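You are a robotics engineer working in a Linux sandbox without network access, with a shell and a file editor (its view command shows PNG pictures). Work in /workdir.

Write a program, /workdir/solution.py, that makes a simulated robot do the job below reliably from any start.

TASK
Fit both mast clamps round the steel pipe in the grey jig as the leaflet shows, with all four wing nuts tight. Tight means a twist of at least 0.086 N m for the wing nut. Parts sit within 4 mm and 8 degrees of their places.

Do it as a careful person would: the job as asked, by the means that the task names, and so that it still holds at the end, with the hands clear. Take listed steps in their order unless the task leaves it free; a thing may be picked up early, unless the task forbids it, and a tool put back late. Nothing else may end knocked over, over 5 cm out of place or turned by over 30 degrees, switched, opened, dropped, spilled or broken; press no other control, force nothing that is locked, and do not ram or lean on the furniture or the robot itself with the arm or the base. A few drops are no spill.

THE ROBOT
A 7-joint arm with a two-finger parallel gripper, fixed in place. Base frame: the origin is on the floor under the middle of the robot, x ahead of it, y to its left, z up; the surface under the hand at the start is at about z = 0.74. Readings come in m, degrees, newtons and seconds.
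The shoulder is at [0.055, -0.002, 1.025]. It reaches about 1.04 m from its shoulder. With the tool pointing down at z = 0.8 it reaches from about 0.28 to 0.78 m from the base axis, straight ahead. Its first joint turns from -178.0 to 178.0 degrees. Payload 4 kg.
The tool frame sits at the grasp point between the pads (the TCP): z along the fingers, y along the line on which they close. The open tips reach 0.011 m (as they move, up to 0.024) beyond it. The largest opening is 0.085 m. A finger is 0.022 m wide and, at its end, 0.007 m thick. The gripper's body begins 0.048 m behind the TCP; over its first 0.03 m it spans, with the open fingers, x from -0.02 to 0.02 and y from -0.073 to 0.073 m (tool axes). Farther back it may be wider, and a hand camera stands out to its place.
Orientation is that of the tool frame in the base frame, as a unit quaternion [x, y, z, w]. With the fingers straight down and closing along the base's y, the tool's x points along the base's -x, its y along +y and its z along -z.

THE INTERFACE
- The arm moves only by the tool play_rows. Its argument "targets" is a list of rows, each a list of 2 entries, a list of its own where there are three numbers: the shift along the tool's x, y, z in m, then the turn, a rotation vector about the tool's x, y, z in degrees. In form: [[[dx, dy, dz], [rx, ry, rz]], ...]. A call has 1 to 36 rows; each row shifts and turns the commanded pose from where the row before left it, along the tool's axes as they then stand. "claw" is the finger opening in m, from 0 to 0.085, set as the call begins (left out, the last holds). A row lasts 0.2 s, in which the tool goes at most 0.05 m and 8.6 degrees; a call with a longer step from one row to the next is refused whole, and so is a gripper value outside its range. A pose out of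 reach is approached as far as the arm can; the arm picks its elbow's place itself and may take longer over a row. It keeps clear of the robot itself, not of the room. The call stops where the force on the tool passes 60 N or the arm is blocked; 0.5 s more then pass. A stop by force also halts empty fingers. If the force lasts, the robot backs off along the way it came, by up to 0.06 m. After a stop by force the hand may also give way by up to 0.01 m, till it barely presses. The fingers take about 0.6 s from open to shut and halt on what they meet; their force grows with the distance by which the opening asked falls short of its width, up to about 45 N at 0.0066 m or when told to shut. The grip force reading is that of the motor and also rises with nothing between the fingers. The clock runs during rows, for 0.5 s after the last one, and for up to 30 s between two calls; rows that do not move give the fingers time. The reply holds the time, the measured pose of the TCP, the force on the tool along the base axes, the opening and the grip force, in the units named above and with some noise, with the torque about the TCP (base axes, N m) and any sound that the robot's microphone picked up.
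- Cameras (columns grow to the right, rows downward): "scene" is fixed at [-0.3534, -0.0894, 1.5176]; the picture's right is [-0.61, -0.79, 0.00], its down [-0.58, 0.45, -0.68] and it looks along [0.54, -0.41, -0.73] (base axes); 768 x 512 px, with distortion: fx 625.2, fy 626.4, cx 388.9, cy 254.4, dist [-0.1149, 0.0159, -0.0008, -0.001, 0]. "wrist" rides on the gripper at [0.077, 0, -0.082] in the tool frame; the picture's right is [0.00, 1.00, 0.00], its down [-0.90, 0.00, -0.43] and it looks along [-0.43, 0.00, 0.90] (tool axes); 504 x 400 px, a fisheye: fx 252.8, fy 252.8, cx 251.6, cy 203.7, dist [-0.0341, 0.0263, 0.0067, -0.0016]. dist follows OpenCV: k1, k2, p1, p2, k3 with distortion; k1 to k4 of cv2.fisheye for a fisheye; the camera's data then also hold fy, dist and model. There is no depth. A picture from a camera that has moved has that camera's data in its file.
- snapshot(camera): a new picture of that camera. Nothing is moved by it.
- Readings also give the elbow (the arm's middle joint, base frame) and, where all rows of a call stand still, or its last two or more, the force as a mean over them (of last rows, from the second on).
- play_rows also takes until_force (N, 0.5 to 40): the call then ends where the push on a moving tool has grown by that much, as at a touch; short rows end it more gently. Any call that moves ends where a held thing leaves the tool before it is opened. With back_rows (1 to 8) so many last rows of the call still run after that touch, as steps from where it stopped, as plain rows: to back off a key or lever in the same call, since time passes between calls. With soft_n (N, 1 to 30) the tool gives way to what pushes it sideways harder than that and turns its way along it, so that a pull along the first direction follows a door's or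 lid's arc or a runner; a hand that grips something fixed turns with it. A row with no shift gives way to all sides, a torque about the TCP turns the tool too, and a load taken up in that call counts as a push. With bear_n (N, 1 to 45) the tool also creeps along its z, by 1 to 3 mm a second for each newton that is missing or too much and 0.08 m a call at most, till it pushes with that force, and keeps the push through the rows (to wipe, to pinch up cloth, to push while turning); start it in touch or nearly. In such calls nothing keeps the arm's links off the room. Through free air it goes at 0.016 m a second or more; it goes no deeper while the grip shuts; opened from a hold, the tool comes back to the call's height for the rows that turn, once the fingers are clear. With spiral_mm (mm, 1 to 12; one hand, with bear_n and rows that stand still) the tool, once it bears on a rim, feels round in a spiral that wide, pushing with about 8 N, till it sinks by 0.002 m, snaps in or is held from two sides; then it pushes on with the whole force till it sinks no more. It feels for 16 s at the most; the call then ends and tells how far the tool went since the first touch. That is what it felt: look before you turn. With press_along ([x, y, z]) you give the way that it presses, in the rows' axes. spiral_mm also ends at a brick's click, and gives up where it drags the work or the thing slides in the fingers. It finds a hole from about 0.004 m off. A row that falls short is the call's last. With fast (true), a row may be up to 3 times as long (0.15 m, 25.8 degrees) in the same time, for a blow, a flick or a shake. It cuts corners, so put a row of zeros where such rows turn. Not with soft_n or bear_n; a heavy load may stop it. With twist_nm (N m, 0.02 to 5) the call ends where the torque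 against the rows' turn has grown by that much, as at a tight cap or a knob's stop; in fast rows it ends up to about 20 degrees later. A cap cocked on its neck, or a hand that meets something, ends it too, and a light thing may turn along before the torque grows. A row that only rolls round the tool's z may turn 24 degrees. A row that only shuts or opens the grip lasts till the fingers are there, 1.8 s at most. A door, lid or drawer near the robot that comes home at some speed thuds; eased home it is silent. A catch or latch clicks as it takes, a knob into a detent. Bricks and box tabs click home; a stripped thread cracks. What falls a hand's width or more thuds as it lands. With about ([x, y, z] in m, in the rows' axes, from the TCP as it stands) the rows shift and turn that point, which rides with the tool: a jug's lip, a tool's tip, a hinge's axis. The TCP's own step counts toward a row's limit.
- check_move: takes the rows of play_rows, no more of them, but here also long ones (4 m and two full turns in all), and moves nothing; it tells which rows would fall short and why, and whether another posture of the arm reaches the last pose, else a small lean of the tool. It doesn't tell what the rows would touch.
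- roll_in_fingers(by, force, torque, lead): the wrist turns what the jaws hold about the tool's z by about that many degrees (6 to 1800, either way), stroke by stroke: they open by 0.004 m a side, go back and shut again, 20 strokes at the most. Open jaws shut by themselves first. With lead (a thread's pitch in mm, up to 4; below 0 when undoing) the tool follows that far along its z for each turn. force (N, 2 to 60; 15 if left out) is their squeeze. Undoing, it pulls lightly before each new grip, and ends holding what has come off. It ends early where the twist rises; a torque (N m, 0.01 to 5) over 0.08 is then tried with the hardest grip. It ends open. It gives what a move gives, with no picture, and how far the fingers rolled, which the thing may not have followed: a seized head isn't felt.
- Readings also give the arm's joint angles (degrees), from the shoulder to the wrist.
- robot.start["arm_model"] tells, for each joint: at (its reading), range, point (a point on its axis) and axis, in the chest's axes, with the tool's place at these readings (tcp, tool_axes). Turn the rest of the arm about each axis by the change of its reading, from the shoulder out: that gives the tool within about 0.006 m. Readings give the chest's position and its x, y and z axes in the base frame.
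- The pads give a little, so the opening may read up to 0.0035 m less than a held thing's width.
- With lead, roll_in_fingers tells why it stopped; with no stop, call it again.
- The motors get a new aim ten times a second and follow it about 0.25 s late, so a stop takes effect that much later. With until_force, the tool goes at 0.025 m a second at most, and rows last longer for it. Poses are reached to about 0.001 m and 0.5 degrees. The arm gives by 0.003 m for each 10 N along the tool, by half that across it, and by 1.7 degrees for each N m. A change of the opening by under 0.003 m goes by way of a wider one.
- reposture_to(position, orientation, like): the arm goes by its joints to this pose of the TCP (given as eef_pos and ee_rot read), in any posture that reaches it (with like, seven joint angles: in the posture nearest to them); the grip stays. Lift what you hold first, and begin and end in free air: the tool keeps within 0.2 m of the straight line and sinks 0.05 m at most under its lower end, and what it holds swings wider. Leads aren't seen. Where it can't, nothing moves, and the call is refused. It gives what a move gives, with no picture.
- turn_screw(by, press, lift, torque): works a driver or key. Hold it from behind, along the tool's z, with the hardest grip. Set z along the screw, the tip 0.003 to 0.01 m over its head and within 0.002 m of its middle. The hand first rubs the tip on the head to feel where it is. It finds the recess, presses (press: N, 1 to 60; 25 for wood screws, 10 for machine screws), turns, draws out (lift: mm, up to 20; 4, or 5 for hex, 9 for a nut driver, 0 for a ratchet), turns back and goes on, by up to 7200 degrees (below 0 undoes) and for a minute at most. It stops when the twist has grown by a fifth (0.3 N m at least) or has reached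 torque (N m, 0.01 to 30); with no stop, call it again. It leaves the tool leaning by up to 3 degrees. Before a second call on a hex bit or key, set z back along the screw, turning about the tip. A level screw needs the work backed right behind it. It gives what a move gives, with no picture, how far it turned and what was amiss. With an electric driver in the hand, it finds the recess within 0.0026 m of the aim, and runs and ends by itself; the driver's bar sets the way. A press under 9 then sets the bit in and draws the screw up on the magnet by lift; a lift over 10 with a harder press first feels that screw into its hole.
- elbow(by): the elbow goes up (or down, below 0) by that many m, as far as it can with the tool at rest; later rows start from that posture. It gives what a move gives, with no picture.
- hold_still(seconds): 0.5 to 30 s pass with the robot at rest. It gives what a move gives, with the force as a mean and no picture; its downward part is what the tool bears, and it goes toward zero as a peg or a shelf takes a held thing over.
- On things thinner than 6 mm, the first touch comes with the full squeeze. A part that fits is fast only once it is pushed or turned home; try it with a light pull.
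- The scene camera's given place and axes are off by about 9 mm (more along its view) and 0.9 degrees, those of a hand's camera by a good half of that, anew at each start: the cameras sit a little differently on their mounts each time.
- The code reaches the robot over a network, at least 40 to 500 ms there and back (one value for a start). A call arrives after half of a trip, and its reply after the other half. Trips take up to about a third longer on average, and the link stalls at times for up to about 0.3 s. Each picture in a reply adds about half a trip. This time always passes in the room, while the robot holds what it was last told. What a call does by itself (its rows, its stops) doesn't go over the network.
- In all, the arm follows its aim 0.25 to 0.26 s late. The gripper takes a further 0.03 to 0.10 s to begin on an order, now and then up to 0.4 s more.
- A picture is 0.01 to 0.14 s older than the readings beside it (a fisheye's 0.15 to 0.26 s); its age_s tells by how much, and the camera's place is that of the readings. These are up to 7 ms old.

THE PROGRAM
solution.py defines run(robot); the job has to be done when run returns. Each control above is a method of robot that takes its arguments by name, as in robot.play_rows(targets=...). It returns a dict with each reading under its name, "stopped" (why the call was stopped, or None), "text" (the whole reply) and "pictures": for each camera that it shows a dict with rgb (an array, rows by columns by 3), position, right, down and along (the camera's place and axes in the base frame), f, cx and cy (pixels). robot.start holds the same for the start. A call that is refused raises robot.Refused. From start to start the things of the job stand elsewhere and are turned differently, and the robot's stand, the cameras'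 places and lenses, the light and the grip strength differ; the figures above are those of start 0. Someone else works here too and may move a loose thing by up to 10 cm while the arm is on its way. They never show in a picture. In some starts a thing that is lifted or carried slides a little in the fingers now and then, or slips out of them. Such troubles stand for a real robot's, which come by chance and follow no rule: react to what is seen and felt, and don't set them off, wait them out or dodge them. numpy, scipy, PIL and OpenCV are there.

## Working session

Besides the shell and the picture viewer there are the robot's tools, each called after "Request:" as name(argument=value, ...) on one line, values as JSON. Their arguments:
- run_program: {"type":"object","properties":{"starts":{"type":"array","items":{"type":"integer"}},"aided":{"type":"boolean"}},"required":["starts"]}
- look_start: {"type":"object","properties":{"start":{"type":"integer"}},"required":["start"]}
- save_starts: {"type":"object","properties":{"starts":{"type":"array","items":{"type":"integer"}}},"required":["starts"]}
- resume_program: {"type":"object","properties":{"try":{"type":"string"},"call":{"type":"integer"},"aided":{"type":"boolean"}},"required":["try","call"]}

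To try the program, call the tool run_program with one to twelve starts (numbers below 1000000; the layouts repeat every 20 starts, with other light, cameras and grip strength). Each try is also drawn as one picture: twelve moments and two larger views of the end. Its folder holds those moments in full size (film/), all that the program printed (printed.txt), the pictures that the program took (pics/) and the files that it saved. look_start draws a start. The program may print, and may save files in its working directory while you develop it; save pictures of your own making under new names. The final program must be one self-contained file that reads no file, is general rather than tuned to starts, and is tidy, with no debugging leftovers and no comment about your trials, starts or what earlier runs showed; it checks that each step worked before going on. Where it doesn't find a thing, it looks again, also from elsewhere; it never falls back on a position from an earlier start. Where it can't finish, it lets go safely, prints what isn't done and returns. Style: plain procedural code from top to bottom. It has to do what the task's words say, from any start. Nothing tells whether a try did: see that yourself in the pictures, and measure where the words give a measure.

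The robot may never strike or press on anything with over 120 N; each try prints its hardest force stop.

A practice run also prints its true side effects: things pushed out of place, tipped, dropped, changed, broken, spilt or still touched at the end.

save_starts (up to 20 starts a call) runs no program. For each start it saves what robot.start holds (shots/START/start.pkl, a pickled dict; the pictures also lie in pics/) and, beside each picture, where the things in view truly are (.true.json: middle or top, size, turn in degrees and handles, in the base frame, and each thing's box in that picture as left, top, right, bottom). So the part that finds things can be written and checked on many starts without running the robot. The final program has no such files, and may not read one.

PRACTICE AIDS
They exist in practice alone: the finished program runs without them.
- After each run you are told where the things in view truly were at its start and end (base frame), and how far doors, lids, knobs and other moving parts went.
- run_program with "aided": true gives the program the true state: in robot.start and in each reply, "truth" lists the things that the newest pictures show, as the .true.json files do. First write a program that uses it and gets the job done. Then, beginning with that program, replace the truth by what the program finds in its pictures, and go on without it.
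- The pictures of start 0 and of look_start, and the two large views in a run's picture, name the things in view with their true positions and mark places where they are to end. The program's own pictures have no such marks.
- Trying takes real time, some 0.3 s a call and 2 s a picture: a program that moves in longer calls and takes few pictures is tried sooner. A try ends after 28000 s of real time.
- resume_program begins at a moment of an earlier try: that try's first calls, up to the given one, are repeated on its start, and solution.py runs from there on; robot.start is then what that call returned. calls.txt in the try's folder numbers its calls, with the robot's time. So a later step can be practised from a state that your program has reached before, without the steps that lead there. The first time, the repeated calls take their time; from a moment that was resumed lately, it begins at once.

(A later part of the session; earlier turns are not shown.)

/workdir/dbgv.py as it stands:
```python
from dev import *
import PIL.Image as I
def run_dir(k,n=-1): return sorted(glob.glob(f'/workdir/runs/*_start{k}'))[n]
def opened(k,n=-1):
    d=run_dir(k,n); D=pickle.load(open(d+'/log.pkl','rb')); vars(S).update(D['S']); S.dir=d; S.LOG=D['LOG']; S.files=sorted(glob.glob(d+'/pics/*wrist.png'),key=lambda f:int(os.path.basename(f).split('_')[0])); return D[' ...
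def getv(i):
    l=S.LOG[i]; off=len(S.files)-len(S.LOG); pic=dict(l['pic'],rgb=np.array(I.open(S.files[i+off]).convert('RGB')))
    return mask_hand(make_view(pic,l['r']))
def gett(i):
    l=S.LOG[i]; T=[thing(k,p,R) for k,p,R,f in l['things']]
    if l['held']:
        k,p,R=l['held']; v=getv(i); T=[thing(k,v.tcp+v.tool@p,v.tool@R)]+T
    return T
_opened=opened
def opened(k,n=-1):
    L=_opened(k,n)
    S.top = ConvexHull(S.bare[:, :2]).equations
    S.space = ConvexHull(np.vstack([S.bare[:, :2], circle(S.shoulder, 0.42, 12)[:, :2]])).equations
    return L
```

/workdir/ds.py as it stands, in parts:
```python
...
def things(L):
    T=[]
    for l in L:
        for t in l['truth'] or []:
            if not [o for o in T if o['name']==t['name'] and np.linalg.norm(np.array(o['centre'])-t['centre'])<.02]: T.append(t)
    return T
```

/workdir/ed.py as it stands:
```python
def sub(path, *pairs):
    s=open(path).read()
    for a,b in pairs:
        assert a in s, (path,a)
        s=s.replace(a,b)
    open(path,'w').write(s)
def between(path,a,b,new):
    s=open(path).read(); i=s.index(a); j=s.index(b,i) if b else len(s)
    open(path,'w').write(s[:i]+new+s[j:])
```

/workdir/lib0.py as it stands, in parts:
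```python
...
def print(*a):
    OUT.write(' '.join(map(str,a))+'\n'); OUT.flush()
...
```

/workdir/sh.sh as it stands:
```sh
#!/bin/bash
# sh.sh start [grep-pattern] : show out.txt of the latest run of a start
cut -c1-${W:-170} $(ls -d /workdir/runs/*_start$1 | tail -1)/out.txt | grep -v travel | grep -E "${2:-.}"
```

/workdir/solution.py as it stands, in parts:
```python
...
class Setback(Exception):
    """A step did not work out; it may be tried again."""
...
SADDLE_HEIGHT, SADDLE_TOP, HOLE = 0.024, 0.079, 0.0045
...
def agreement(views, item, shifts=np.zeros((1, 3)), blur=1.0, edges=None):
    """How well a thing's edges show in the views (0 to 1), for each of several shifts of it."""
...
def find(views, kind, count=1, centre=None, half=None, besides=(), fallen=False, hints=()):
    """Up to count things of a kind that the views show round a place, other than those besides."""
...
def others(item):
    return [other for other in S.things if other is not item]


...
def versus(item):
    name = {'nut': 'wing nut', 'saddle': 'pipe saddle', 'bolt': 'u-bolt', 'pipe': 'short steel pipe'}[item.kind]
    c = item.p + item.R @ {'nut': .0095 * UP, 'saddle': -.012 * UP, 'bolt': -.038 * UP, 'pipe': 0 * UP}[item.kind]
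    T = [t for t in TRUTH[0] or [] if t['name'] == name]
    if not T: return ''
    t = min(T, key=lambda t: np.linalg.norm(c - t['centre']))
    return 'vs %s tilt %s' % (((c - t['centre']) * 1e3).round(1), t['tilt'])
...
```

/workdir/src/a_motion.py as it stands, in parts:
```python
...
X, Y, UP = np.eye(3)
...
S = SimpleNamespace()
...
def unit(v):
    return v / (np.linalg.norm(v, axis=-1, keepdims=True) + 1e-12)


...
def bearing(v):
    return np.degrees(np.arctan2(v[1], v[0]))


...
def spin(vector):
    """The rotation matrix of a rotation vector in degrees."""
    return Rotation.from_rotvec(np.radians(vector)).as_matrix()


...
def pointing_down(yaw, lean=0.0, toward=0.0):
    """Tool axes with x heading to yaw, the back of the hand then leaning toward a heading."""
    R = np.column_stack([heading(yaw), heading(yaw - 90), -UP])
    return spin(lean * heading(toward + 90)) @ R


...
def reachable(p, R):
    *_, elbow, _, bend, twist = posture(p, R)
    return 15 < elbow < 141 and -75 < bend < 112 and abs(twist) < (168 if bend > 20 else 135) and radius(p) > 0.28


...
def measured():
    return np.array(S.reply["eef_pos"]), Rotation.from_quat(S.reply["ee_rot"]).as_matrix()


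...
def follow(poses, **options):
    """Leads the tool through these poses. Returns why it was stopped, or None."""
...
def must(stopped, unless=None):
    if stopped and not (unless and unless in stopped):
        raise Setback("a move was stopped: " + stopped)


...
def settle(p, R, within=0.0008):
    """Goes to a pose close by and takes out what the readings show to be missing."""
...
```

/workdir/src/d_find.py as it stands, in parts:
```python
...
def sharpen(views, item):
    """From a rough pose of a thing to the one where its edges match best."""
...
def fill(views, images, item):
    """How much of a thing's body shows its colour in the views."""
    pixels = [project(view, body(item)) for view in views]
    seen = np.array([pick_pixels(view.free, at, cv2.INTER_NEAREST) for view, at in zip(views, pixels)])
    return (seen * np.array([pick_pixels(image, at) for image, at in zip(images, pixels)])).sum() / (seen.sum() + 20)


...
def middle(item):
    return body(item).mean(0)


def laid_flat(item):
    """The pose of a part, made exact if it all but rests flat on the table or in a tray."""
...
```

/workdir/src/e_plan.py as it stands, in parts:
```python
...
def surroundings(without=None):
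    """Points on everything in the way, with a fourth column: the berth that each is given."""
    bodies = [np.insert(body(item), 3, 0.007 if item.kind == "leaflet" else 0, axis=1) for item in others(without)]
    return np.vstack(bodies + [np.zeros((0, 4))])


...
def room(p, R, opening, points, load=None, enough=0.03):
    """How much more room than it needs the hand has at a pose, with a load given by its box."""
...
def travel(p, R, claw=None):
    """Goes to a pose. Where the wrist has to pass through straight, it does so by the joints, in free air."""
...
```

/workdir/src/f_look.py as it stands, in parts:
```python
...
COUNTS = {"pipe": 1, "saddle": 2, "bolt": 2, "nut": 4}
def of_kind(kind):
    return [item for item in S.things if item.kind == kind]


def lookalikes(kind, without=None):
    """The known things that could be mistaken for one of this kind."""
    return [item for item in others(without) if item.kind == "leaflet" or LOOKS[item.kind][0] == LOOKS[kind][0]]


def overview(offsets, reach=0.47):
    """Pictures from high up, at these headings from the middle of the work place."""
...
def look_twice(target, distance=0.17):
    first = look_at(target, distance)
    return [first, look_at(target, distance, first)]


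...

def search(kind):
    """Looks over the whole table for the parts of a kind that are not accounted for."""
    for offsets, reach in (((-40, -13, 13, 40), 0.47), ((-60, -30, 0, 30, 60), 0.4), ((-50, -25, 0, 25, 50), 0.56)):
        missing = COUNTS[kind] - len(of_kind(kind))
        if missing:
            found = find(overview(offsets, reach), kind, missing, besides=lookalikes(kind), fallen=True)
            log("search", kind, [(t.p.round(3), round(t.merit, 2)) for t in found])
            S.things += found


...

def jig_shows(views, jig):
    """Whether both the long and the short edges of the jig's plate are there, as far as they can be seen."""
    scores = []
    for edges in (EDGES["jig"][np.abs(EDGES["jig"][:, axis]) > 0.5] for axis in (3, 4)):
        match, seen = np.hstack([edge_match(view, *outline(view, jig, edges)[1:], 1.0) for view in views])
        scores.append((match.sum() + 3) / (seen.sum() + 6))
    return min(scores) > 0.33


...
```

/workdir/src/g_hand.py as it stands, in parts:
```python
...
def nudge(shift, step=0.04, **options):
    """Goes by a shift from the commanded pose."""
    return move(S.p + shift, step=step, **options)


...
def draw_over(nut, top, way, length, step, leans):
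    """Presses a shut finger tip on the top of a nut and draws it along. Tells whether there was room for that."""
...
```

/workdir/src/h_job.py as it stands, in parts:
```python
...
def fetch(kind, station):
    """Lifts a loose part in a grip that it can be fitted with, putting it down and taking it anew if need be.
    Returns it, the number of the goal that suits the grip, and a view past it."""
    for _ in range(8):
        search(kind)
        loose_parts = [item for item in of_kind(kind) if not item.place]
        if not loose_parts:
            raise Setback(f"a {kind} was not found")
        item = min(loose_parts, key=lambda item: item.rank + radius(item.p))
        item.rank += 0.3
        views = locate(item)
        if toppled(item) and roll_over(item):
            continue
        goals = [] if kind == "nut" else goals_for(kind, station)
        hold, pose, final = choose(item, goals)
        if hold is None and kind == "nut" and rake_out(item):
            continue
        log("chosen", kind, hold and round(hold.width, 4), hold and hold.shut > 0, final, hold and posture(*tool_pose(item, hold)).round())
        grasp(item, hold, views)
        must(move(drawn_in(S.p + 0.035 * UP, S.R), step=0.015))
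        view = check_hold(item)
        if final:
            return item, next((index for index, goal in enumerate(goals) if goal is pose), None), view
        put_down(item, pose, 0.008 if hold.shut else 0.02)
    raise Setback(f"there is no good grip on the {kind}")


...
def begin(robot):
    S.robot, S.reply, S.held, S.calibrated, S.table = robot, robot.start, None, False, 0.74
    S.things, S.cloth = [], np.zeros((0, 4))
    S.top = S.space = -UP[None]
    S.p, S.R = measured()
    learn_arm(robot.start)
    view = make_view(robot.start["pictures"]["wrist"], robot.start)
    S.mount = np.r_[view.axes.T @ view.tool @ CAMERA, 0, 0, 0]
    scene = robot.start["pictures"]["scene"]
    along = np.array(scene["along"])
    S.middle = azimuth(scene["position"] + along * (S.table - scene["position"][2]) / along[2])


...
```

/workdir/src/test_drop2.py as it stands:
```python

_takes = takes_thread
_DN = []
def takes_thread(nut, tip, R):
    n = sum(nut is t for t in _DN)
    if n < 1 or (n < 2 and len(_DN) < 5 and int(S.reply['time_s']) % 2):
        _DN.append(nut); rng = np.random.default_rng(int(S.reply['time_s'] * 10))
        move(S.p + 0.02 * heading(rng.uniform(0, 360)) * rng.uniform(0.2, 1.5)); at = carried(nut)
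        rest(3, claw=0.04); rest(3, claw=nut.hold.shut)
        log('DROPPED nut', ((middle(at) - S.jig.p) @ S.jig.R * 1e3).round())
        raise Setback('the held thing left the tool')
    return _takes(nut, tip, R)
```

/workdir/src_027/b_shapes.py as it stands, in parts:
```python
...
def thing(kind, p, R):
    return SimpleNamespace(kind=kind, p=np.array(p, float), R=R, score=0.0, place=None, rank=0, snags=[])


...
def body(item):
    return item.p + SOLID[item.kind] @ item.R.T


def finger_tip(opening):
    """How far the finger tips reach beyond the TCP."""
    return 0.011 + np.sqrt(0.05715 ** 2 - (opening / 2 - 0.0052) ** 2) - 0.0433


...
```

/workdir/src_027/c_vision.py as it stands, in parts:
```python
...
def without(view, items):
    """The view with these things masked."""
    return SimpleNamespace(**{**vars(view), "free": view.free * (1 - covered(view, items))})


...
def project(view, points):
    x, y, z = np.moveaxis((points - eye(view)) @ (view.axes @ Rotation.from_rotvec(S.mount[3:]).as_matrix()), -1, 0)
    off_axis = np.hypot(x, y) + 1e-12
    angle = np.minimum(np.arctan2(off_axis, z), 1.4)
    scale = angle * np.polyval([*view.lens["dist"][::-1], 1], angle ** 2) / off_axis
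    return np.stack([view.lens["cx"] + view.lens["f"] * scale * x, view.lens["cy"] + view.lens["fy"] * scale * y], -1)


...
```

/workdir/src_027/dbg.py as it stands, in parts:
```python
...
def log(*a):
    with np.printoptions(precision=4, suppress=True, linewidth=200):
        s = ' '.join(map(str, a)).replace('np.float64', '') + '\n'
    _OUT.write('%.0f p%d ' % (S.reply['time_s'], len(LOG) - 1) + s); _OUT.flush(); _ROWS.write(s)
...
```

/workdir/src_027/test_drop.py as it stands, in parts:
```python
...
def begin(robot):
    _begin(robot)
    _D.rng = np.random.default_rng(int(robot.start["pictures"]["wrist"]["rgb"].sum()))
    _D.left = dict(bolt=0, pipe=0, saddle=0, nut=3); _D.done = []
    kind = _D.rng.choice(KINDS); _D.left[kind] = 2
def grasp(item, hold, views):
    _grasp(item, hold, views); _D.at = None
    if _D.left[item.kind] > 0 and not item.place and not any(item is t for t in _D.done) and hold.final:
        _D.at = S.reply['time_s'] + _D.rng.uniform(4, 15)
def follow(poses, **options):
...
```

Request:
run_program(starts=[93,96,99,42], aided=true)

```text
start 93: the program ran to its end; ended at 1045 s after 439 calls; force stops 0; side effects: none; picture: runs/031_start93/film.png
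truly, at the start (base frame, m): grey clamp jig middle [0.531, 0.1, 0.773], turned -163.0 degrees; short steel pipe middle [0.671, 0.427, 0.77], turned -89.0 degrees; u-bolt middle [0.57, 0.477, 0.758], turned -179.0 degrees; pipe saddle middle [0.623, -0.121, 0.756], turned -10.0 degrees; u-bolt middle [0.572, 0.373, 0.758], turned -179.0 degrees; pipe saddle middle [0.438, -0.138, 0.752], turned 2.0 degrees; wing nut middle [0.72, 0.22, 0.75], turned -89.0 degrees; wing nut middle [0.724, -0.206, 0.75], turned 33.0 degrees; wing nut middle [0.637, -0.216, 0.754], turned 61.0 degrees; wing nut middle [0.463, -0.039, 0.75], turned -104.0 degrees
truly, at the end (base frame, m): grey clamp jig middle [0.531, 0.1, 0.773], turned -163.0 degrees; short steel pipe middle [0.671, 0.427, 0.77], turned -89.0 degrees; u-bolt middle [0.57, 0.477, 0.758], turned -179.0 degrees; pipe saddle middle [0.623, -0.121, 0.756], turned -10.0 degrees; u-bolt middle [0.572, 0.373, 0.758], turned -179.0 degrees; pipe saddle middle [0.438, -0.138, 0.752], turned 2.0 degrees; wing nut middle [0.72, 0.22, 0.75], turned -89.0 degrees; wing nut middle [0.724, -0.206, 0.75], turned 33.0 degrees; wing nut middle [0.414, 0.42, 0.75], turned 136.0 degrees; wing nut middle [0.463, -0.039, 0.75], turned -104.0 degrees; red pipe tray middle [0.617, 0.426, 0.749], turned -89.0 degrees

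start 96: the program ran to its end; ended at 772 s after 412 calls; force stops 0; side effects: none; picture: runs/031_start96/film.png
truly, at the start (base frame, m): grey clamp jig middle [0.466, 0.215, 0.773], turned 113.0 degrees; short steel pipe middle [0.615, 0.463, 0.77], turned -93.0 degrees; u-bolt middle [0.516, 0.519, 0.758], turned 177.0 degrees; pipe saddle middle [0.585, -0.081, 0.756], turned 158.0 degrees; u-bolt middle [0.512, 0.415, 0.758], turned 177.0 degrees; pipe saddle middle [0.402, -0.162, 0.752], turned 27.0 degrees; wing nut middle [0.605, -0.171, 0.754], turned -142.0 degrees; wing nut middle [0.696, -0.029, 0.75], turned 57.0 degrees; wing nut middle [0.646, 0.119, 0.75], turned 82.0 degrees; wing nut middle [0.413, -0.004, 0.75], turned 146.0 degrees; red pipe tray middle [0.56, 0.465, 0.749], turned -93.0 degrees
truly, at the end (base frame, m): grey clamp jig middle [0.466, 0.215, 0.773], turned 113.0 degrees; short steel pipe middle [0.615, 0.463, 0.77], turned -93.0 degrees; u-bolt middle [0.516, 0.519, 0.758], turned 177.0 degrees; pipe saddle middle [0.585, -0.081, 0.756], turned 158.0 degrees; u-bolt middle [0.512, 0.415, 0.758], turned 177.0 degrees; pipe saddle middle [0.402, -0.162, 0.752], turned 27.0 degrees; wing nut middle [0.599, 0.247, 0.75], turned -36.0 degrees; wing nut middle [0.646, 0.119, 0.75], turned 82.0 degrees; wing nut middle [0.413, -0.004, 0.75], turned 146.0 degrees; mast clamps leaflet middle [0.79, 0.231, 0.873], turned -90.0 degrees; red pipe tray middle [0.56, 0.465, 0.749], turned -93.0 degrees; red saddle tray middle [0.558, -0.08, 0.746], turned -90.0 degrees

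start 99: the program ran to its end; ended at 937 s after 404 calls; force stops 0; side effects: none; picture: runs/031_start99/film.png
truly, at the start (base frame, m): grey clamp jig middle [0.514, -0.013, 0.773], turned 180.0 degrees; short steel pipe middle [0.662, 0.311, 0.77], turned -85.0 degrees; u-bolt middle [0.557, 0.353, 0.758], turned -175.0 degrees; pipe saddle middle [0.666, -0.185, 0.756], turned -90.0 degrees; u-bolt middle [0.566, 0.25, 0.758], turned -175.0 degrees; pipe saddle middle [0.494, -0.27, 0.752], turned 165.0 degrees; wing nut middle [0.704, 0.046, 0.75], turned 60.0 degrees; wing nut middle [0.593, -0.273, 0.754], turned -133.0 degrees; wing nut middle [0.695, -0.229, 0.754], turned -148.0 degrees; wing nut middle [0.591, -0.387, 0.75], turned 167.0 degrees; red saddle tray middle [0.628, -0.23, 0.746], turned -90.0 degrees
truly, at the end (base frame, m): grey clamp jig middle [0.514, -0.013, 0.773], turned 180.0 degrees; short steel pipe middle [0.662, 0.311, 0.77], turned -85.0 degrees; u-bolt middle [0.557, 0.353, 0.758], turned -175.0 degrees; pipe saddle middle [0.666, -0.185, 0.756], turned -90.0 degrees; u-bolt middle [0.566, 0.25, 0.758], turned -175.0 degrees; pipe saddle middle [0.494, -0.27, 0.752], turned 165.0 degrees; wing nut middle [0.704, 0.046, 0.75], turned 60.0 degrees; wing nut middle [0.649, 0.127, 0.747], turned 88.0 degrees; wing nut middle [0.695, -0.229, 0.754], turned -148.0 degrees; wing nut middle [0.591, -0.387, 0.75], turned 167.0 degrees; red pipe tray middle [0.607, 0.306, 0.749], turned -85.0 degrees; mast clamps leaflet middle [0.846, 0.052, 0.873], turned -92.0 degrees; red saddle tray middle [0.628, -0.23, 0.746], turned -90.0 degrees

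start 42: the program ran to its end; ended at 1116 s after 530 calls; force stops 0; side effects: none; picture: runs/031_start42/film.png
truly, at the start (base frame, m): grey clamp jig middle [0.52, -0.143, 0.773], turned 154.0 degrees; short steel pipe middle [0.695, 0.194, 0.77], turned -84.0 degrees; u-bolt middle [0.59, 0.235, 0.758], turned -174.0 degrees; pipe saddle middle [0.709, -0.105, 0.752], turned 23.0 degrees; u-bolt middle [0.6, 0.132, 0.758], turned -174.0 degrees; pipe saddle middle [0.463, -0.358, 0.752], turned 157.0 degrees; wing nut middle [0.628, 0.017, 0.75], turned -124.0 degrees; wing nut middle [0.525, -0.277, 0.75], turned 127.0 degrees; wing nut middle [0.788, -0.442, 0.75], turned -105.0 degrees; wing nut middle [0.557, -0.529, 0.75], turned 1.0 degrees; red pipe tray middle [0.64, 0.188, 0.749], turned -84.0 degrees; teal t-shirt middle [0.777, 0.419, 0.777]
truly, at the end (base frame, m): grey clamp jig middle [0.52, -0.143, 0.773], turned 154.0 degrees; short steel pipe middle [0.695, 0.194, 0.77], turned -84.0 degrees; pipe saddle middle [0.709, -0.105, 0.752], turned 23.0 degrees; u-bolt middle [0.6, 0.132, 0.758], turned -174.0 degrees; pipe saddle middle [0.463, -0.358, 0.752], turned 157.0 degrees; wing nut middle [0.628, 0.017, 0.75], turned -124.0 degrees; wing nut middle [0.547, -0.009, 0.747], turned 57.0 degrees; wing nut middle [0.788, -0.442, 0.75], turned -105.0 degrees; wing nut middle [0.557, -0.529, 0.75], turned 1.0 degrees; red pipe tray middle [0.64, 0.188, 0.749], turned -84.0 degrees; mast clamps leaflet middle [0.884, -0.168, 0.873], turned -92.0 degrees; red saddle tray middle [0.658, -0.38, 0.746], turned -90.0 degrees
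```

```bash
cd /workdir; for s in 93 96 99 42; do ./sh.sh $s 'RESULT|rolled|SETB|Error' | cut -d' ' -f3- | sed 's/rolled None//; s/RESULT//; s/SETBACK.*/!/' | paste -sd' ' | sed 's/moved [0-9]*/&\n/g'; done | sed -E 's/^(.*\]|.*0\.04) +(.*)/\2 \1/; s/0\.0009//; s/0\.0*//g' | sort -n
```

```text
  0 rake 24 False -> 0 moved 1
  0 rake 24 False -> 0 moved 1
  0 rake 36 False -> 0 moved 0
  0 rake 36 False -> 0 moved 0
  0 rake 36 False -> 0 moved 1
  0 rake 36 False -> 0 moved 1
 0 rake 36 False -> 0 moved 0
 rolled 12 4
 rolled 36 4
0 rake 12 True -> 0 moved 11  rolled 12 4
0 rake 12 True -> 0 moved 43  rolled 12 4
0 rake 12 True -> 0 moved 8 rolled 12 4
0 rake 12 True -> 123 moved 17  rolled 12 4
0 rake 12 True -> 123 moved 17  rolled 12 4
0 rake 12 True -> 123 moved 18  rolled 12 4
0 rake 12 True -> 123 moved 18  rolled 12 4
0 rake 12 True -> 123 moved 20  ! rolled 12 4
0 rake 12 True -> 123 moved 20  rolled 12 4
0 rake 12 True -> 123 moved 30  rolled 12 4
0 rake 12 True -> 90 moved 14  rolled 12 4
0 rake 24 True -> 0 moved 18  rolled 24 4
0 rake 24 True -> 0 moved 71  rolled 24 4
0 rake 24 True -> 123 moved 20 rolled 24 4
0 rake 24 True -> 123 moved 22  ! rolled 24 4
0 rake 24 True -> 90 moved 12  rolled 24 4
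0 rake 24 True -> 90 moved 15  rolled 24 4
0 rake 24 True -> 90 moved 25  rolled 24 4
0 rake 36 True -> 123 moved 17  rolled 36 4
0 rake 36 True -> 123 moved 18  ! ! rolled 36 4
0 rake 36 True -> 123 moved 19  rolled 36 4
0 rake 36 True -> 123 moved 29  rolled 36 4
0 rake 36 True -> 90 moved 10  rolled 36 4
90 4 3.0  13 -> 0 moved 10   [12.9, -4.2, 2.0]
90 4 3.0  17 -> 0 moved 8   [15.8, -8.7, 1]
90 4 3.0  17 -> 0 moved 8   [16.6, -9.0, -5]
90 4 5.0  17 -> 0 moved 8  rolled fell short [16.6, -16.5, -2]
90 6 3.0  17 -> 0 moved 7   [15.7, -6.9, -7]
90 rake 12 True -> 0 moved 11  rolled 12 4
  123 rake 36 False -> 123 moved 1
123 4 3.0  13 -> 0 moved 18   [23.2, -6.0, 1.3]
123 4 3.0  17 -> 0 moved 15   [27.7, -13, 1]
123 4 3.0  17 -> 0 moved 15  rolled fell short [27.8, -12.9, 5]
123 4 5.0  13 -> 0 moved 14   [24.2, -14, -9]
123 4 5.0  13 -> 0 moved 20   [23.7, -7.1, 4.0]
123 4 5.0  17 -> 0 moved 11 rolled fell short [26.4, -19.2, 4.4]
123 4 5.0  17 -> 0 moved 12  rolled fell short [28.2, -18.0, 2]
123 4 5.0  17 -> 0 moved 12  rolled fell short [28.2, -18.1, -1]
123 4 5.0  17 -> 0 moved 13  rolled fell short [27.6, -16.2, 1.1]
123 4 5.0  17 -> 0 moved 13  rolled fell short [28.0, -13.6, -6]
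123 4 5.0  17 -> 0 moved 15  rolled fell short [28.1, -13.1, 5]
123 6 3.0  13 -> 123 moved 3   [23.0, -3.2, 2.5]
123 6 3.0  17 -> 0 moved 17   [27.8, -8.8, 8]
123 6 5.0  13 -> 0 moved 17   [24.0, -5.7, 3.2]
123 6 5.0  13 -> 0 moved 17   [24.4, -5.0, 3.4]
123 6 5.0  13 -> 0 moved 17   [24.4, -5.8, 3.2]
123 6 5.0  13 -> 0 moved 18   [23.2, -5.5, 4.0]
123 6 5.0  17 -> 0 moved 13  rolled fell short [26.7, -12.2, -1]
123 6 5.0  17 -> 0 moved 14  rolled fell short [28.4, -12.2, -1.2]
123 6 5.0  17 -> 0 moved 20   [28.1, -5.3, 3.4]
123 6 5.0  17 -> 0 moved 23   [28.9, -4.4, 2.6]
123 rake 12 True -> 0 moved 16  rolled 12 4
123 rake 24 True -> 123 moved 1  rolled 24 4
```

```bash
cd /workdir; PYTHONPATH=. python - <<'E'
from ed import *
between('src/g_hand.py','def draw_over','def back_off','''def draw_over(nut, start, way, length, yaws, leans):
    """Presses the shut finger tips on the top of a nut and draws them along. Tells whether there was room for that."""
    points = surroundings(nut)
    for lean, yaw in product(leans, yaws):
        R = pointing_down(bearing(way) + yaw, lean, bearing(way))
        p = start - finger_tip(0) * R[:, 2]
        end = p + (length + 0.004) * way - (start[2] - body(nut)[:, 2].min() - 0.004 - lean / 7000) * UP
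        if all(reachable(at, R) and room(at, R, 0, points) > 0 for at in (p - 0.02 * R[:, 2], p, end)):
            break
    else:
        return False
    travel(p - 0.02 * R[:, 2], R, claw=0)
    settle(p, R, 0.0006)
    shifts = np.r_[np.zeros(4), np.arange(0.0009, length, 0.0009)]
    stopped = follow([(S.p + shift * way, S.R) for shift in shifts], bear_n=4, press_along=(-S.R[2]).tolist())
    S.p, nut.p = np.r_[S.p[:2], measured()[0][2]], nut.p + 0.6 * length * way
    must(stopped, "fell short")
    must(nudge(0.004 * way + 0.001 * UP, 0.002))
    must(nudge(-0.03 * R[:, 2], 0.01))
    log("rolled", lean, length)
    return True


def roll_over(nut):
    """Rolls a toppled nut onto its foot. Tells whether there was room for that."""
    flat = laid_flat(nut)
    foot, way = -flat.R[:, 2], unit(np.cross(flat.R[:, 0], UP))
    way = way if way @ foot >= 0 else -way
    rim = flat.p + 0.008 * ((foot @ way) * UP - foot[2] * way)
    length = 0.026 if foot[2] > 0.3 else 0.015
    return flat is not nut and draw_over(nut, rim + 0.006 * way, way, length, (0, 180), [0])


def rake_out(nut):
    """Draws a nut that lies too near the assembly to be gripped away from it. Tells whether there was room for that."""
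    side = S.jig.R[:, 1] * np.sign((nut.p - S.jig.p) @ S.jig.R[:, 1])
    top = np.r_[middle(nut)[:2], body(nut)[:, 2].max()]
    ways = [spin(yaw * UP) @ side for yaw in (0, 30, -30, 60, -60, 90, -90)]
    return any(draw_over(nut, top - 0.004 * way, way, 0.028, (90, -90), (0, 12, 24, 36, 45)) for way in ways)


''')
E
cat > t31.py <<'E'
from dbgv import *
import sys,time
for k in map(int,sys.argv[1:]):
    L=opened(k); lines=open(S.dir+'/out.txt').read().split('\n'); done=0
    for l in lines:
        w=l.split()
        if len(w)>3 and w[2]=='saddle' and int(w[1][1:])>60:
            i=int(w[1][1:]); S.mount=L[i]['mount']; S.things=gett(i)
            for t,(_,_,_,f) in zip(S.things,L[i]['things']): t.place=f
            V=[getv(i-1),getv(i)]
            sad=min([t for t in S.things if t.kind=='saddle'],key=lambda t:np.linalg.norm(project(V[1],t.p[None])-[252,110]))
            true=[np.array(t['centre']) for t in L[i]['truth'] if t['name']=='wing nut' and np.linalg.norm(t['centre']-sad.p)<.045]
            nuts=[t for t in S.things if t.kind=='nut' and t.place]
            true=[c for c in true if all(np.linalg.norm((c-t.p)[:2])>.003 for t in nuts)]
            t0=time.time(); VV=[without(v,nuts) for v in V]
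            tr=[sharpen(VV,thing('nut',sad.p+sad.R@[x,y,0],sad.R)) for x in np.arange(-.036,.037,.012) for y in (-.007,.007)]
            for t in tr: t.m=t.score*np.sqrt(fill(VV,[v.free.astype(np.float32) for v in VV],t))
            b=max(tr,key=lambda t:t.m)
            print(k,i,len(nuts),'true',[((c-sad.p)@sad.R*1e3).round() for c in true],'best',((b.p-sad.p)@sad.R*1e3).round(),round(b.score,2),round(b.m,2),'%.0fs'%(time.time()-t0),flush=True); done+=1
            if done>6: break
E
(python t31.py 58 60 42 > o1.txt & python t31.py 61 72 65 > o2.txt; wait; cat o1.txt o2.txt)
```

```text
58 64 0 true [] best [  7. -14.  -1.] 0.3 0.29 1s
58 66 0 true [] best [ 8. 14.  0.] 0.31 0.3 1s
58 73 0 true [array([-5., -3., 10.])] best [-5. -3. -1.] 0.69 0.67 1s
58 77 0 true [array([-5., -4., 11.])] best [-5. -4.  2.] 0.71 0.68 1s
58 98 0 true [array([-5., -3., 10.])] best [-5. -3. -1.] 0.69 0.67 1s
58 111 0 true [array([-5., -3., 10.])] best [-5. -3.  1.] 0.68 0.66 1s
58 137 0 true [array([-5., -4., 10.])] best [-5. -4.  1.] 0.69 0.66 1s
60 61 0 true [] best [-14.  14.  -1.] 0.33 0.32 1s
60 63 0 true [] best [-13.  16.   2.] 0.34 0.33 1s
60 70 0 true [] best [12. 14. -0.] 0.31 0.3 1s
60 89 0 true [array([-31., -12.,   9.])] best [-31. -12.  -0.] 0.73 0.71 1s
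60 97 0 true [array([-30., -12.,  10.])] best [-30. -12.   0.] 0.71 0.69 1s
60 135 0 true [array([-30., -11.,  11.])] best [-30. -12.   0.] 0.72 0.7 1s
60 143 0 true [array([-30., -12.,  10.])] best [-29. -11.   1.] 0.73 0.71 1s
61 61 0 true [] best [ 8. 14.  2.] 0.31 0.3 1s
61 63 0 true [] best [ -8. -15.   2.] 0.33 0.32 1s
61 70 0 true [array([-35., -12.,   8.])] best [-35. -11.  -1.] 0.72 0.7 1s
61 74 0 true [array([-33., -12.,   9.])] best [-33. -12.  -0.] 0.73 0.7 1s
61 95 0 true [array([-33., -12.,  10.])] best [-33. -12.   0.] 0.73 0.71 1s
61 103 0 true [array([-33., -12.,  10.])] best [-33. -12.   1.] 0.73 0.71 1s
61 158 0 true [array([-33., -13.,   9.])] best [-34. -12.   1.] 0.73 0.71 1s
72 61 0 true [] best [  4. -15.  -0.] 0.31 0.3 1s
72 63 0 true [] best [ 2. 14. -1.] 0.3 0.29 1s
72 70 0 true [array([-22.,  -9.,  11.])] best [-21.  -9.   3.] 0.66 0.64 1s
72 74 0 true [array([-20., -10.,  11.])] best [-19.  -9.   1.] 0.66 0.64 1s
72 95 0 true [array([-20., -10.,  12.])] best [-20.  -9.   2.] 0.66 0.64 1s
72 216 0 true [array([-17.,  11.,  11.]), array([-20., -10.,  11.])] best [-16.  12.   1.] 0.73 0.71 1s
72 234 0 true [array([-16.,  11.,  12.]), array([-19., -10.,  11.])] best [-15.  12.   2.] 0.7 0.68 1s
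65 73 0 true [] best [  6. -14.   0.] 0.32 0.31 1s
65 75 0 true [] best [ 14. -13.  -2.] 0.31 0.3 1s
65 82 0 true [] best [ 14. -14.   1.] 0.29 0.28 1s
65 95 1 true [] best [23.  8. -0.] 0.39 0.37 1s
65 102 1 true [] best [ 18. -13.  -0.] 0.4 0.38 1s
65 108 1 true [] best [37. 10. -0.] 0.36 0.33 1s
65 116 1 true [] best [25.  7. -1.] 0.41 0.38 1s
```

```bash
cd /workdir; PYTHONPATH=. python - <<'E'
from ed import *
between('src/f_look.py','def search','def jig_shows','''def on_saddle(views, saddle, without_nut=None):
    """The stray nut that stands on a fitted saddle, in a list; an empty one if there is none."""
    views = [without(view, [nut for nut in of_kind("nut") if nut is not without_nut]) for view in views]
    trials = [sharpen(views, thing("nut", saddle.p + saddle.R @ [x, y, 0], saddle.R))
              for x, y in product(np.arange(-0.036, 0.037, 0.012), (-0.007, 0.007))]
    best = max(trials, key=lambda t: t.score)
    log("on saddle", round(best.score, 2))
    return [best] if best.score > 0.52 else []


def search(kind):
    """Looks everywhere for the parts of a kind that are not accounted for."""
    S.sought.add(kind)
    known = len(S.things)
    for saddle in of_kind("saddle") if kind == "nut" else []:
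        if len(of_kind(kind)) < COUNTS[kind]:
            S.things += on_saddle(look_twice(saddle.p, 0.15), saddle)
    for offsets, reach in (((-40, -13, 13, 40), 0.47), ((-60, -30, 0, 30, 60), 0.4), ((-50, -25, 0, 25, 50), 0.56)):
        missing = COUNTS[kind] - len(of_kind(kind))
        if missing:
            found = find(overview(offsets, reach), kind, missing, besides=lookalikes(kind), fallen=True)
            log("search", kind, [(t.p.round(3), round(t.merit, 2)) for t in found])
            S.things += found
    for item in S.things[known:]:
        item.rank = -1


def find_again(views, item):
    """What these views show of a loose part, at its last known place or round about; in a list."""
    centre = middle(item)
    if item.kind == "nut" and centre[2] > S.table + SADDLE_TOP:
        return on_saddle(views, min(of_kind("saddle"), key=lambda saddle: np.linalg.norm(saddle.p - centre)), item)
    for half in (0.06, 0.17):
        found = find(views, item.kind, 1, centre, half, lookalikes(item.kind, item), True, [item])
        if found and found[0].merit > 0.45:
            break
    return found


def locate(item):
    """Finds a loose part anew from close by. Returns the views that show it."""
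    for _ in range(3):
        centre = middle(item)
        views = look_twice(centre, 0.2 if item.kind == "pipe" else 0.16)
        found = find_again(views, item)
        if not found:
            break
        item.p, item.R, item.score = found[0].p, found[0].R, found[0].score
        scores = [agreement([view], item)[0] for view in views]
        log("located", item.kind, item.p, item.R[2].round(2), round(getattr(found[0], 'merit', 0), 2), np.round(scores, 2), versus(item))
        if np.linalg.norm(middle(item) - centre) < 0.03 and min(scores) > 0.4:
            return views
    S.things = others(item)
    S.sought.discard(item.kind)
    raise Setback(f"the {item.kind} is not where it was")


''')
sub('src/h_job.py',('''        search(kind)
        loose_parts''','''        if kind not in S.sought or all(item.place for item in of_kind(kind)):
            search(kind)
        loose_parts'''),("    S.things, S.cloth = [], np.zeros((0, 4))\n    S.top","    S.things, S.sought, S.cloth = [], set(), np.zeros((0, 4))\n    S.top"))
sub('src/test_drop.py',("nut=3)","nut=2)"),("_D.left[kind] = 2","_D.left[kind] = 1"),("uniform(4, 15)","uniform(3, 11)"))
sub('src/test_drop2.py',("if n < 1 or (n < 2 and len(_DN) < 5 and int(S.reply['time_s']) % 2):","if not _DN and sum(t.kind == 'nut' and bool(t.place) for t in S.things) > int(S.reply['time_s']) % 4:"))
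E
python build.py 99 12; cat src/test_drop.py src/test_drop2.py >> solution.py; echo "KINDS=['bolt','saddle','saddle','pipe']" >> solution.py; python -m pyflakes solution.py 2>&1 | head
```

```text
python3.13: No module named pyflakes
```

Request:
run_program(starts=[43,44,45,62,66,67,79,83], aided=true)

```text
start 43: the program ran to its end; ended at 2008 s after 1121 calls; force stops 0; side effects: none; picture: runs/032_start43/film.png
truly, at the start (base frame, m): grey clamp jig middle [0.54, 0.133, 0.773], turned -178.0 degrees; short steel pipe middle [0.693, 0.335, 0.77], turned -92.0 degrees; u-bolt middle [0.594, 0.389, 0.758], turned 178.0 degrees; pipe saddle middle [0.592, -0.389, 0.752], turned 91.0 degrees; u-bolt middle [0.591, 0.285, 0.758], turned 178.0 degrees; pipe saddle middle [0.673, -0.257, 0.756], turned -100.0 degrees; wing nut middle [0.622, -0.029, 0.75], turned -84.0 degrees; wing nut middle [0.81, -0.211, 0.75], turned 95.0 degrees; wing nut middle [0.5, -0.048, 0.75], turned -72.0 degrees; wing nut middle [0.727, 0.009, 0.75], turned -144.0 degrees; red pipe tray middle [0.639, 0.336, 0.749], turned -92.0 degrees
truly, at the end (base frame, m): grey clamp jig middle [0.54, 0.133, 0.773], turned -178.0 degrees; short steel pipe middle [0.54, 0.133, 0.784], turned -178.0 degrees; u-bolt middle [0.488, 0.132, 0.79], turned -179.0 degrees; pipe saddle middle [0.593, 0.135, 0.807], turned -178.0 degrees; u-bolt middle [0.592, 0.134, 0.79], turned 2.0 degrees; pipe saddle middle [0.488, 0.132, 0.807], turned 2.0 degrees; wing nut middle [0.593, 0.107, 0.83], turned -18.0 degrees; wing nut middle [0.488, 0.104, 0.829], turned -23.0 degrees; wing nut middle [0.591, 0.164, 0.828], turned -144.0 degrees; wing nut middle [0.487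, 0.161, 0.828], turned 47.0 degrees; red pipe tray middle [0.639, 0.337, 0.749], turned -91.0 degrees; mast clamps leaflet middle [0.89, 0.064, 0.873], turned -94.0 degrees; red saddle tray middle [0.644, -0.206, 0.746], turned -100.0 degrees
Setback: a move was stopped: the held thing left the tool
Setback: a move was stopped: the held thing left the tool
Setback: the held thing left the tool
Setback: the nut is not where it was
Setback: a move was stopped: the held thing left the tool
Both clamps are fitted and tight.

start 44: the program ran to its end; ended at 2131 s after 1281 calls; force stops 0; side effects: none; picture: runs/032_start44/film.png
truly, at the start (base frame, m): grey clamp jig middle [0.609, -0.043, 0.773], turned -73.0 degrees; short steel pipe middle [0.756, 0.237, 0.77], turned -95.0 degrees; u-bolt middle [0.661, 0.298, 0.758], turned 175.0 degrees; pipe saddle middle [0.52, -0.266, 0.752], turned 173.0 degrees; u-bolt middle [0.651, 0.194, 0.758], turned 175.0 degrees; pipe saddle middle [0.674, -0.386, 0.756], turned 175.0 degrees; wing nut middle [0.527, -0.435, 0.75], turned 39.0 degrees; wing nut middle [0.764, -0.234, 0.754], turned 29.0 degrees; wing nut middle [0.575, -0.246, 0.75], turned -176.0 degrees; wing nut middle [0.662, -0.296, 0.754], turned 32.0 degrees
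truly, at the end (base frame, m): grey clamp jig middle [0.609, -0.043, 0.773], turned -73.0 degrees; short steel pipe middle [0.609, -0.041, 0.784], turned 107.0 degrees; u-bolt middle [0.624, -0.093, 0.79], turned 107.0 degrees; pipe saddle middle [0.593, 0.007, 0.807], turned -73.0 degrees; u-bolt middle [0.594, 0.007, 0.79], turned 106.0 degrees; pipe saddle middle [0.624, -0.092, 0.807], turned -73.0 degrees; wing nut middle [0.652, -0.085, 0.829], turned 160.0 degrees; wing nut middle [0.597, -0.101, 0.829], turned -176.0 degrees; wing nut middle [0.565, -0.002, 0.827], turned 29.0 degrees; wing nut middle [0.619, 0.014, 0.83], turned -51.0 degrees; red pipe tray middle [0.702, 0.242, 0.749], turned -95.0 degrees; mast clamps leaflet middle [0.938, -0.08, 0.873], turned -91.0 degrees
Setback: a move was stopped: the held thing left the tool
Setback: the nut has moved
Setback: the held thing left the tool
Setback: the nut is not where it was
Setback: a move was stopped: the held thing left the tool
Setback: a move was stopped: stopped in row 1: the held thing left the tool; the commanded pose is now the measured one
Setback: the nut has moved
Setback: a move was stopped: the held thing left the tool
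Setback: the nut is not where it was
Both clamps are fitted and tight.

start 45: the program ran to its end; ended at 561 s after 294 calls; force stops 0; side effects: none; picture: runs/032_start45/film.png
truly, at the start (base frame, m): grey clamp jig middle [0.749, 0.036, 0.773], turned -70.0 degrees; short steel pipe middle [0.804, 0.296, 0.77], turned -86.0 degrees; u-bolt middle [0.7, 0.34, 0.758], turned -176.0 degrees; pipe saddle middle [0.84, -0.237, 0.756], turned 33.0 degrees; u-bolt middle [0.708, 0.237, 0.758], turned -176.0 degrees; pipe saddle middle [0.856, -0.378, 0.754], turned 100.0 degrees; wing nut middle [0.612, -0.316, 0.75], turned 134.0 degrees; wing nut middle [0.683, -0.162, 0.75], turned 21.0 degrees; wing nut middle [0.601, -0.263, 0.75], turned -165.0 degrees; wing nut middle [0.646, -0.395, 0.75], turned 76.0 degrees
truly, at the end (base frame, m): grey clamp jig middle [0.749, 0.036, 0.773], turned -70.0 degrees; short steel pipe middle [0.728, 0.094, 0.783], turned 113.0 degrees; u-bolt middle [0.767, -0.013, 0.79], turned -70.0 degrees; pipe saddle middle [0.84, -0.237, 0.756], turned 33.0 degrees; u-bolt middle [0.731, 0.085, 0.79], turned -70.0 degrees; pipe saddle middle [0.856, -0.378, 0.754], turned 100.0 degrees; wing nut middle [0.612, -0.316, 0.75], turned 134.0 degrees; wing nut middle [0.683, -0.162, 0.75], turned 21.0 degrees; wing nut middle [0.601, -0.263, 0.75], turned -165.0 degrees; wing nut middle [0.646, -0.395, 0.75], turned 76.0 degrees; red saddle tray middle [0.757, -0.28, 0.746], turned -90.0 degrees
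Setback: a move was stopped: the held thing left the tool
Setback: the pipe is not where it was
Setback: no place to look from
Setback: no place to look from
Setback: no place to look from
Setback: no place to look from
Setback: no place to look from
Setback: no place to look from
Setback: no place to look from
Setback: no place to look from
Setback: no place to look from
Setback: no place to look from
Not done: lay the pipe into the U-bolts; set a saddle on a U-bolt; run a wing nut down; tighten a wing nut; make sure that a wing nut is still tight; look the assembly over

start 62: the program ran to its end; ended at 1318 s after 689 calls; force stops 0; side effects: none; picture: runs/032_start62/film.png
truly, at the start (base frame, m): grey clamp jig middle [0.52, -0.143, 0.773], turned 154.0 degrees; short steel pipe middle [0.695, 0.194, 0.77], turned -84.0 degrees; u-bolt middle [0.59, 0.235, 0.758], turned -174.0 degrees; pipe saddle middle [0.709, -0.105, 0.752], turned 23.0 degrees; u-bolt middle [0.6, 0.132, 0.758], turned -174.0 degrees; pipe saddle middle [0.463, -0.358, 0.752], turned 157.0 degrees; wing nut middle [0.628, 0.017, 0.75], turned -124.0 degrees; wing nut middle [0.525, -0.277, 0.75], turned 127.0 degrees; wing nut middle [0.788, -0.442, 0.75], turned -105.0 degrees; wing nut middle [0.557, -0.529, 0.75], turned 1.0 degrees
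truly, at the end (base frame, m): grey clamp jig middle [0.52, -0.143, 0.773], turned 154.0 degrees; short steel pipe middle [0.519, -0.143, 0.784], turned -26.0 degrees; u-bolt middle [0.567, -0.166, 0.79], turned 154.0 degrees; pipe saddle middle [0.693, -0.095, 0.752], turned 13.0 degrees; u-bolt middle [0.473, -0.121, 0.79], turned 155.0 degrees; pipe saddle middle [0.483, -0.131, 0.818], turned -37.0 degrees; wing nut middle [0.628, 0.017, 0.75], turned -124.0 degrees; wing nut middle [0.525, -0.277, 0.75], turned 127.0 degrees; wing nut middle [0.788, -0.442, 0.75], turned -105.0 degrees; wing nut middle [0.557, -0.529, 0.75], turned 1.0 degrees; red pipe tray middle [0.64, 0.188, 0.749], turned -84.0 degrees; mast clamps leaflet middle [0.884, -0.168, 0.873], turned -92.0 degrees; red saddle tray middle [0.658, -0.38, 0.746], turned -90.0 degrees
Setback: a move was stopped: the held thing left the tool
Setback: the saddle is not where it was
Setback: a move was stopped: stopped in row 5: the held thing left the tool; the commanded pose is now the measured one
Setback: a move was stopped: fell short
Setback: a move was stopped: fell short
Setback: a move was stopped: fell short
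Setback: a move was stopped: stopped in row 1: the held thing left the tool; the commanded pose is now the measured one
Setback: a move was stopped: stopped in row 8: the held thing left the tool; the commanded pose is now the measured one
Setback: a move was stopped: fell short
Setback: a move was stopped: fell short
Setback: a move was stopped: fell short
Setback: a move was stopped: fell short
Setback: a move was stopped: fell short
Not done: set a saddle on a U-bolt; run a wing nut down; tighten a wing nut; make sure that a wing nut is still tight; look the assembly over

start 66: the program ran to its end; ended at 1951 s after 1057 calls; force stops 0; side effects: none; picture: runs/032_start66/film.png
truly, at the start (base frame, m): grey clamp jig middle [0.546, -0.083, 0.773], turned -167.0 degrees; short steel pipe middle [0.513, 0.145, 0.764], turned -82.0 degrees; u-bolt middle [0.612, 0.342, 0.758], turned -180.0 degrees; pipe saddle middle [0.675, -0.291, 0.756], turned -90.0 degrees; u-bolt middle [0.612, 0.238, 0.758], turned -180.0 degrees; pipe saddle middle [0.467, -0.338, 0.752], turned -41.0 degrees; wing nut middle [0.69, -0.376, 0.754], turned 150.0 degrees; wing nut middle [0.555, -0.446, 0.75], turned -135.0 degrees; wing nut middle [0.62, -0.355, 0.754], turned 69.0 degrees; wing nut middle [0.754, -0.136, 0.75], turned -65.0 degrees; red pipe tray middle [0.658, 0.29, 0.749], turned -90.0 degrees
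truly, at the end (base frame, m): grey clamp jig middle [0.546, -0.083, 0.773], turned -167.0 degrees; short steel pipe middle [0.545, -0.083, 0.784], turned -167.0 degrees; u-bolt middle [0.495, -0.095, 0.79], turned -168.0 degrees; pipe saddle middle [0.495, -0.094, 0.807], turned -167.0 degrees; u-bolt middle [0.597, -0.071, 0.79], turned 13.0 degrees; pipe saddle middle [0.597, -0.071, 0.807], turned 13.0 degrees; wing nut middle [0.501, -0.121, 0.829], turned -140.0 degrees; wing nut middle [0.603, -0.098, 0.829], turned 63.0 degrees; wing nut middle [0.59, -0.042, 0.828], turned 179.0 degrees; wing nut middle [0.489, -0.066, 0.828], turned 174.0 degrees; red saddle tray middle [0.66, -0.286, 0.746], turned -86.0 degrees
Setback: the jig does not show clearly
Setback: a move was stopped: the held thing left the tool
Setback: a move was stopped: the held thing left the tool
Setback: a move was stopped: the held thing left the tool
Setback: the held thing left the tool
Both clamps are fitted and tight.

start 67: the program ran to its end; ended at 3091 s after 1446 calls; force stops 0; side effects: none; picture: runs/032_start67/film.png
truly, at the start (base frame, m): grey clamp jig middle [0.558, -0.081, 0.773], turned -173.0 degrees; short steel pipe middle [0.708, 0.222, 0.77], turned -91.0 degrees; u-bolt middle [0.608, 0.275, 0.758], turned 179.0 degrees; pipe saddle middle [0.756, -0.335, 0.756], turned 154.0 degrees; u-bolt middle [0.607, 0.171, 0.758], turned 179.0 degrees; pipe saddle middle [0.49, -0.323, 0.752], turned -142.0 degrees; wing nut middle [0.499, 0.047, 0.75], turned -27.0 degrees; wing nut middle [0.491, -0.217, 0.75], turned 14.0 degrees; wing nut middle [0.737, -0.141, 0.75], turned -121.0 degrees; wing nut middle [0.655, -0.367,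 0.754], turned 11.0 degrees; red pipe tray middle [0.654, 0.222, 0.749], turned -91.0 degrees; teal t-shirt middle [0.777, 0.469, 0.777]
truly, at the end (base frame, m): grey clamp jig middle [0.558, -0.081, 0.773], turned -173.0 degrees; short steel pipe middle [0.556, -0.081, 0.784], turned -173.0 degrees; u-bolt middle [0.507, -0.088, 0.79], turned -173.0 degrees; pipe saddle middle [0.506, -0.087, 0.807], turned 7.0 degrees; u-bolt middle [0.609, -0.074, 0.79], turned 7.0 degrees; pipe saddle middle [0.61, -0.074, 0.807], turned -173.0 degrees; wing nut middle [0.606, -0.045, 0.828], turned 59.0 degrees; wing nut middle [0.613, -0.101, 0.829], turned 55.0 degrees; wing nut middle [0.553, -0.051, 0.759], turned -37.0 degrees; wing nut middle [0.504, -0.058, 0.828], turned -130.0 degrees; red pipe tray middle [0.654, 0.222, 0.749], turned -91.0 degrees; mast clamps leaflet middle [0.892, -0.055, 0.873], turned -91.0 degrees
Setback: a move was stopped: the held thing left the tool
Setback: a move was stopped: the held thing left the tool
Setback: the nut is not where it was
Setback: a move was stopped: the held thing left the tool
Setback: the held thing left the tool
Setback: the nut is not where it was
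Setback: the nut is not where it was
Setback: the nut is not where it was
Setback: the nut is not where it was
Setback: the fingers missed the nut
Setback: there is no good grip on the nut
Setback: there is no way to grip the nut
Setback: there is no way to grip the nut
Setback: there is no way to grip the nut
Setback: there is no way to grip the nut
Setback: there is no way to grip the nut
Setback: the nut is not where it was
Setback: there is no way to grip the nut
Setback: the nut is not where it was
Setback: there is no way to grip the nut
Setback: there is no way to grip the nut
Not done: run a wing nut down; tighten a wing nut; make sure that a wing nut is still tight; look the assembly over

start 79: the program ran to its end; ended at 2075 s after 998 calls; force stops 0; side effects: none; picture: runs/032_start79/film.png
truly, at the start (base frame, m): grey clamp jig middle [0.514, -0.013, 0.773], turned 180.0 degrees; short steel pipe middle [0.662, 0.311, 0.77], turned -85.0 degrees; u-bolt middle [0.557, 0.353, 0.758], turned -175.0 degrees; pipe saddle middle [0.666, -0.185, 0.756], turned -90.0 degrees; u-bolt middle [0.566, 0.25, 0.758], turned -175.0 degrees; pipe saddle middle [0.494, -0.27, 0.752], turned 165.0 degrees; wing nut middle [0.704, 0.046, 0.75], turned 60.0 degrees; wing nut middle [0.593, -0.273, 0.754], turned -133.0 degrees; wing nut middle [0.695, -0.229, 0.754], turned -148.0 degrees; wing nut middle [0.591, -0.387, 0.75], turned 167.0 degrees; red pipe tray middle [0.607, 0.306, 0.749], turned -85.0 degrees; mast clamps leaflet middle [0.846, 0.052, 0.873], turned -92.0 degrees
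truly, at the end (base frame, m): grey clamp jig middle [0.514, -0.013, 0.773], turned 180.0 degrees; short steel pipe middle [0.515, -0.013, 0.784], turned 179.0 degrees; u-bolt middle [0.462, -0.012, 0.79], turned 179.0 degrees; pipe saddle middle [0.463, -0.012, 0.807], turned -1.0 degrees; u-bolt middle [0.566, -0.013, 0.79], turned 179.0 degrees; pipe saddle middle [0.567, -0.013, 0.807], turned 179.0 degrees; wing nut middle [0.566, -0.04, 0.83], turned 88.0 degrees; wing nut middle [0.567, 0.017, 0.828], turned 17.0 degrees; wing nut middle [0.461, -0.04, 0.829], turned -21.0 degrees; wing nut middle [0.462, 0.017, 0.829], turned 160.0 degrees; mast clamps leaflet middle [0.846, 0.052, 0.873], turned -92.0 degrees; red saddle tray middle [0.628, -0.23, 0.746], turned -90.0 degrees; red pipe tray middle [0.607, 0.306, 0.749], turned -85.0 degrees
Setback: a move was stopped: the held thing left the tool
Setback: a move was stopped: the held thing left the tool
Setback: a move was stopped: the held thing left the tool
Setback: the held thing left the tool
Setback: the nut is not where it was
Both clamps are fitted and tight.

start 83: the program ran to its end; ended at 2772 s after 1435 calls; force stops 0; side effects: none; picture: runs/032_start83/film.png
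truly, at the start (base frame, m): grey clamp jig middle [0.54, 0.133, 0.773], turned -178.0 degrees; short steel pipe middle [0.693, 0.335, 0.77], turned -92.0 degrees; u-bolt middle [0.594, 0.389, 0.758], turned 178.0 degrees; pipe saddle middle [0.592, -0.389, 0.752], turned 91.0 degrees; u-bolt middle [0.591, 0.285, 0.758], turned 178.0 degrees; pipe saddle middle [0.673, -0.257, 0.756], turned -100.0 degrees; wing nut middle [0.622, -0.029, 0.75], turned -84.0 degrees; wing nut middle [0.81, -0.211, 0.75], turned 95.0 degrees; wing nut middle [0.5, -0.048, 0.75], turned -72.0 degrees; wing nut middle [0.727, 0.009, 0.75], turned -144.0 degrees; red saddle tray middle [0.644, -0.206, 0.746], turned -100.0 degrees
truly, at the end (base frame, m): grey clamp jig middle [0.54, 0.133, 0.773], turned -178.0 degrees; short steel pipe middle [0.541, 0.133, 0.784], turned -178.0 degrees; u-bolt middle [0.488, 0.132, 0.79], turned -179.0 degrees; pipe saddle middle [0.488, 0.131, 0.807], turned -178.0 degrees; u-bolt middle [0.592, 0.135, 0.79], turned 1.0 degrees; pipe saddle middle [0.592, 0.136, 0.807], turned 2.0 degrees; wing nut middle [0.593, 0.108, 0.83], turned -30.0 degrees; wing nut middle [0.488, 0.103, 0.829], turned 45.0 degrees; wing nut middle [0.591, 0.165, 0.828], turned -136.0 degrees; wing nut middle [0.487, 0.16, 0.829], turned -130.0 degrees; red pipe tray middle [0.639, 0.336, 0.749], turned -91.0 degrees; mast clamps leaflet middle [0.89, 0.064, 0.873], turned -94.0 degrees
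Setback: a move was stopped: the held thing left the tool
Setback: a move was stopped: the held thing left the tool; the commanded pose is now the measured one
Setback: the saddle has moved
Setback: the saddle has moved
Setback: the fingers missed the saddle
Setback: the fingers missed the saddle
Setback: a move was stopped: stopped in row 23: the held thing left the tool; the commanded pose is now the measured one
Setback: a move was stopped: the held thing left the tool
Setback: a move was stopped: the held thing left the tool
Setback: the held thing left the tool
Setback: the nut is not where it was
Both clamps are fitted and tight.
```

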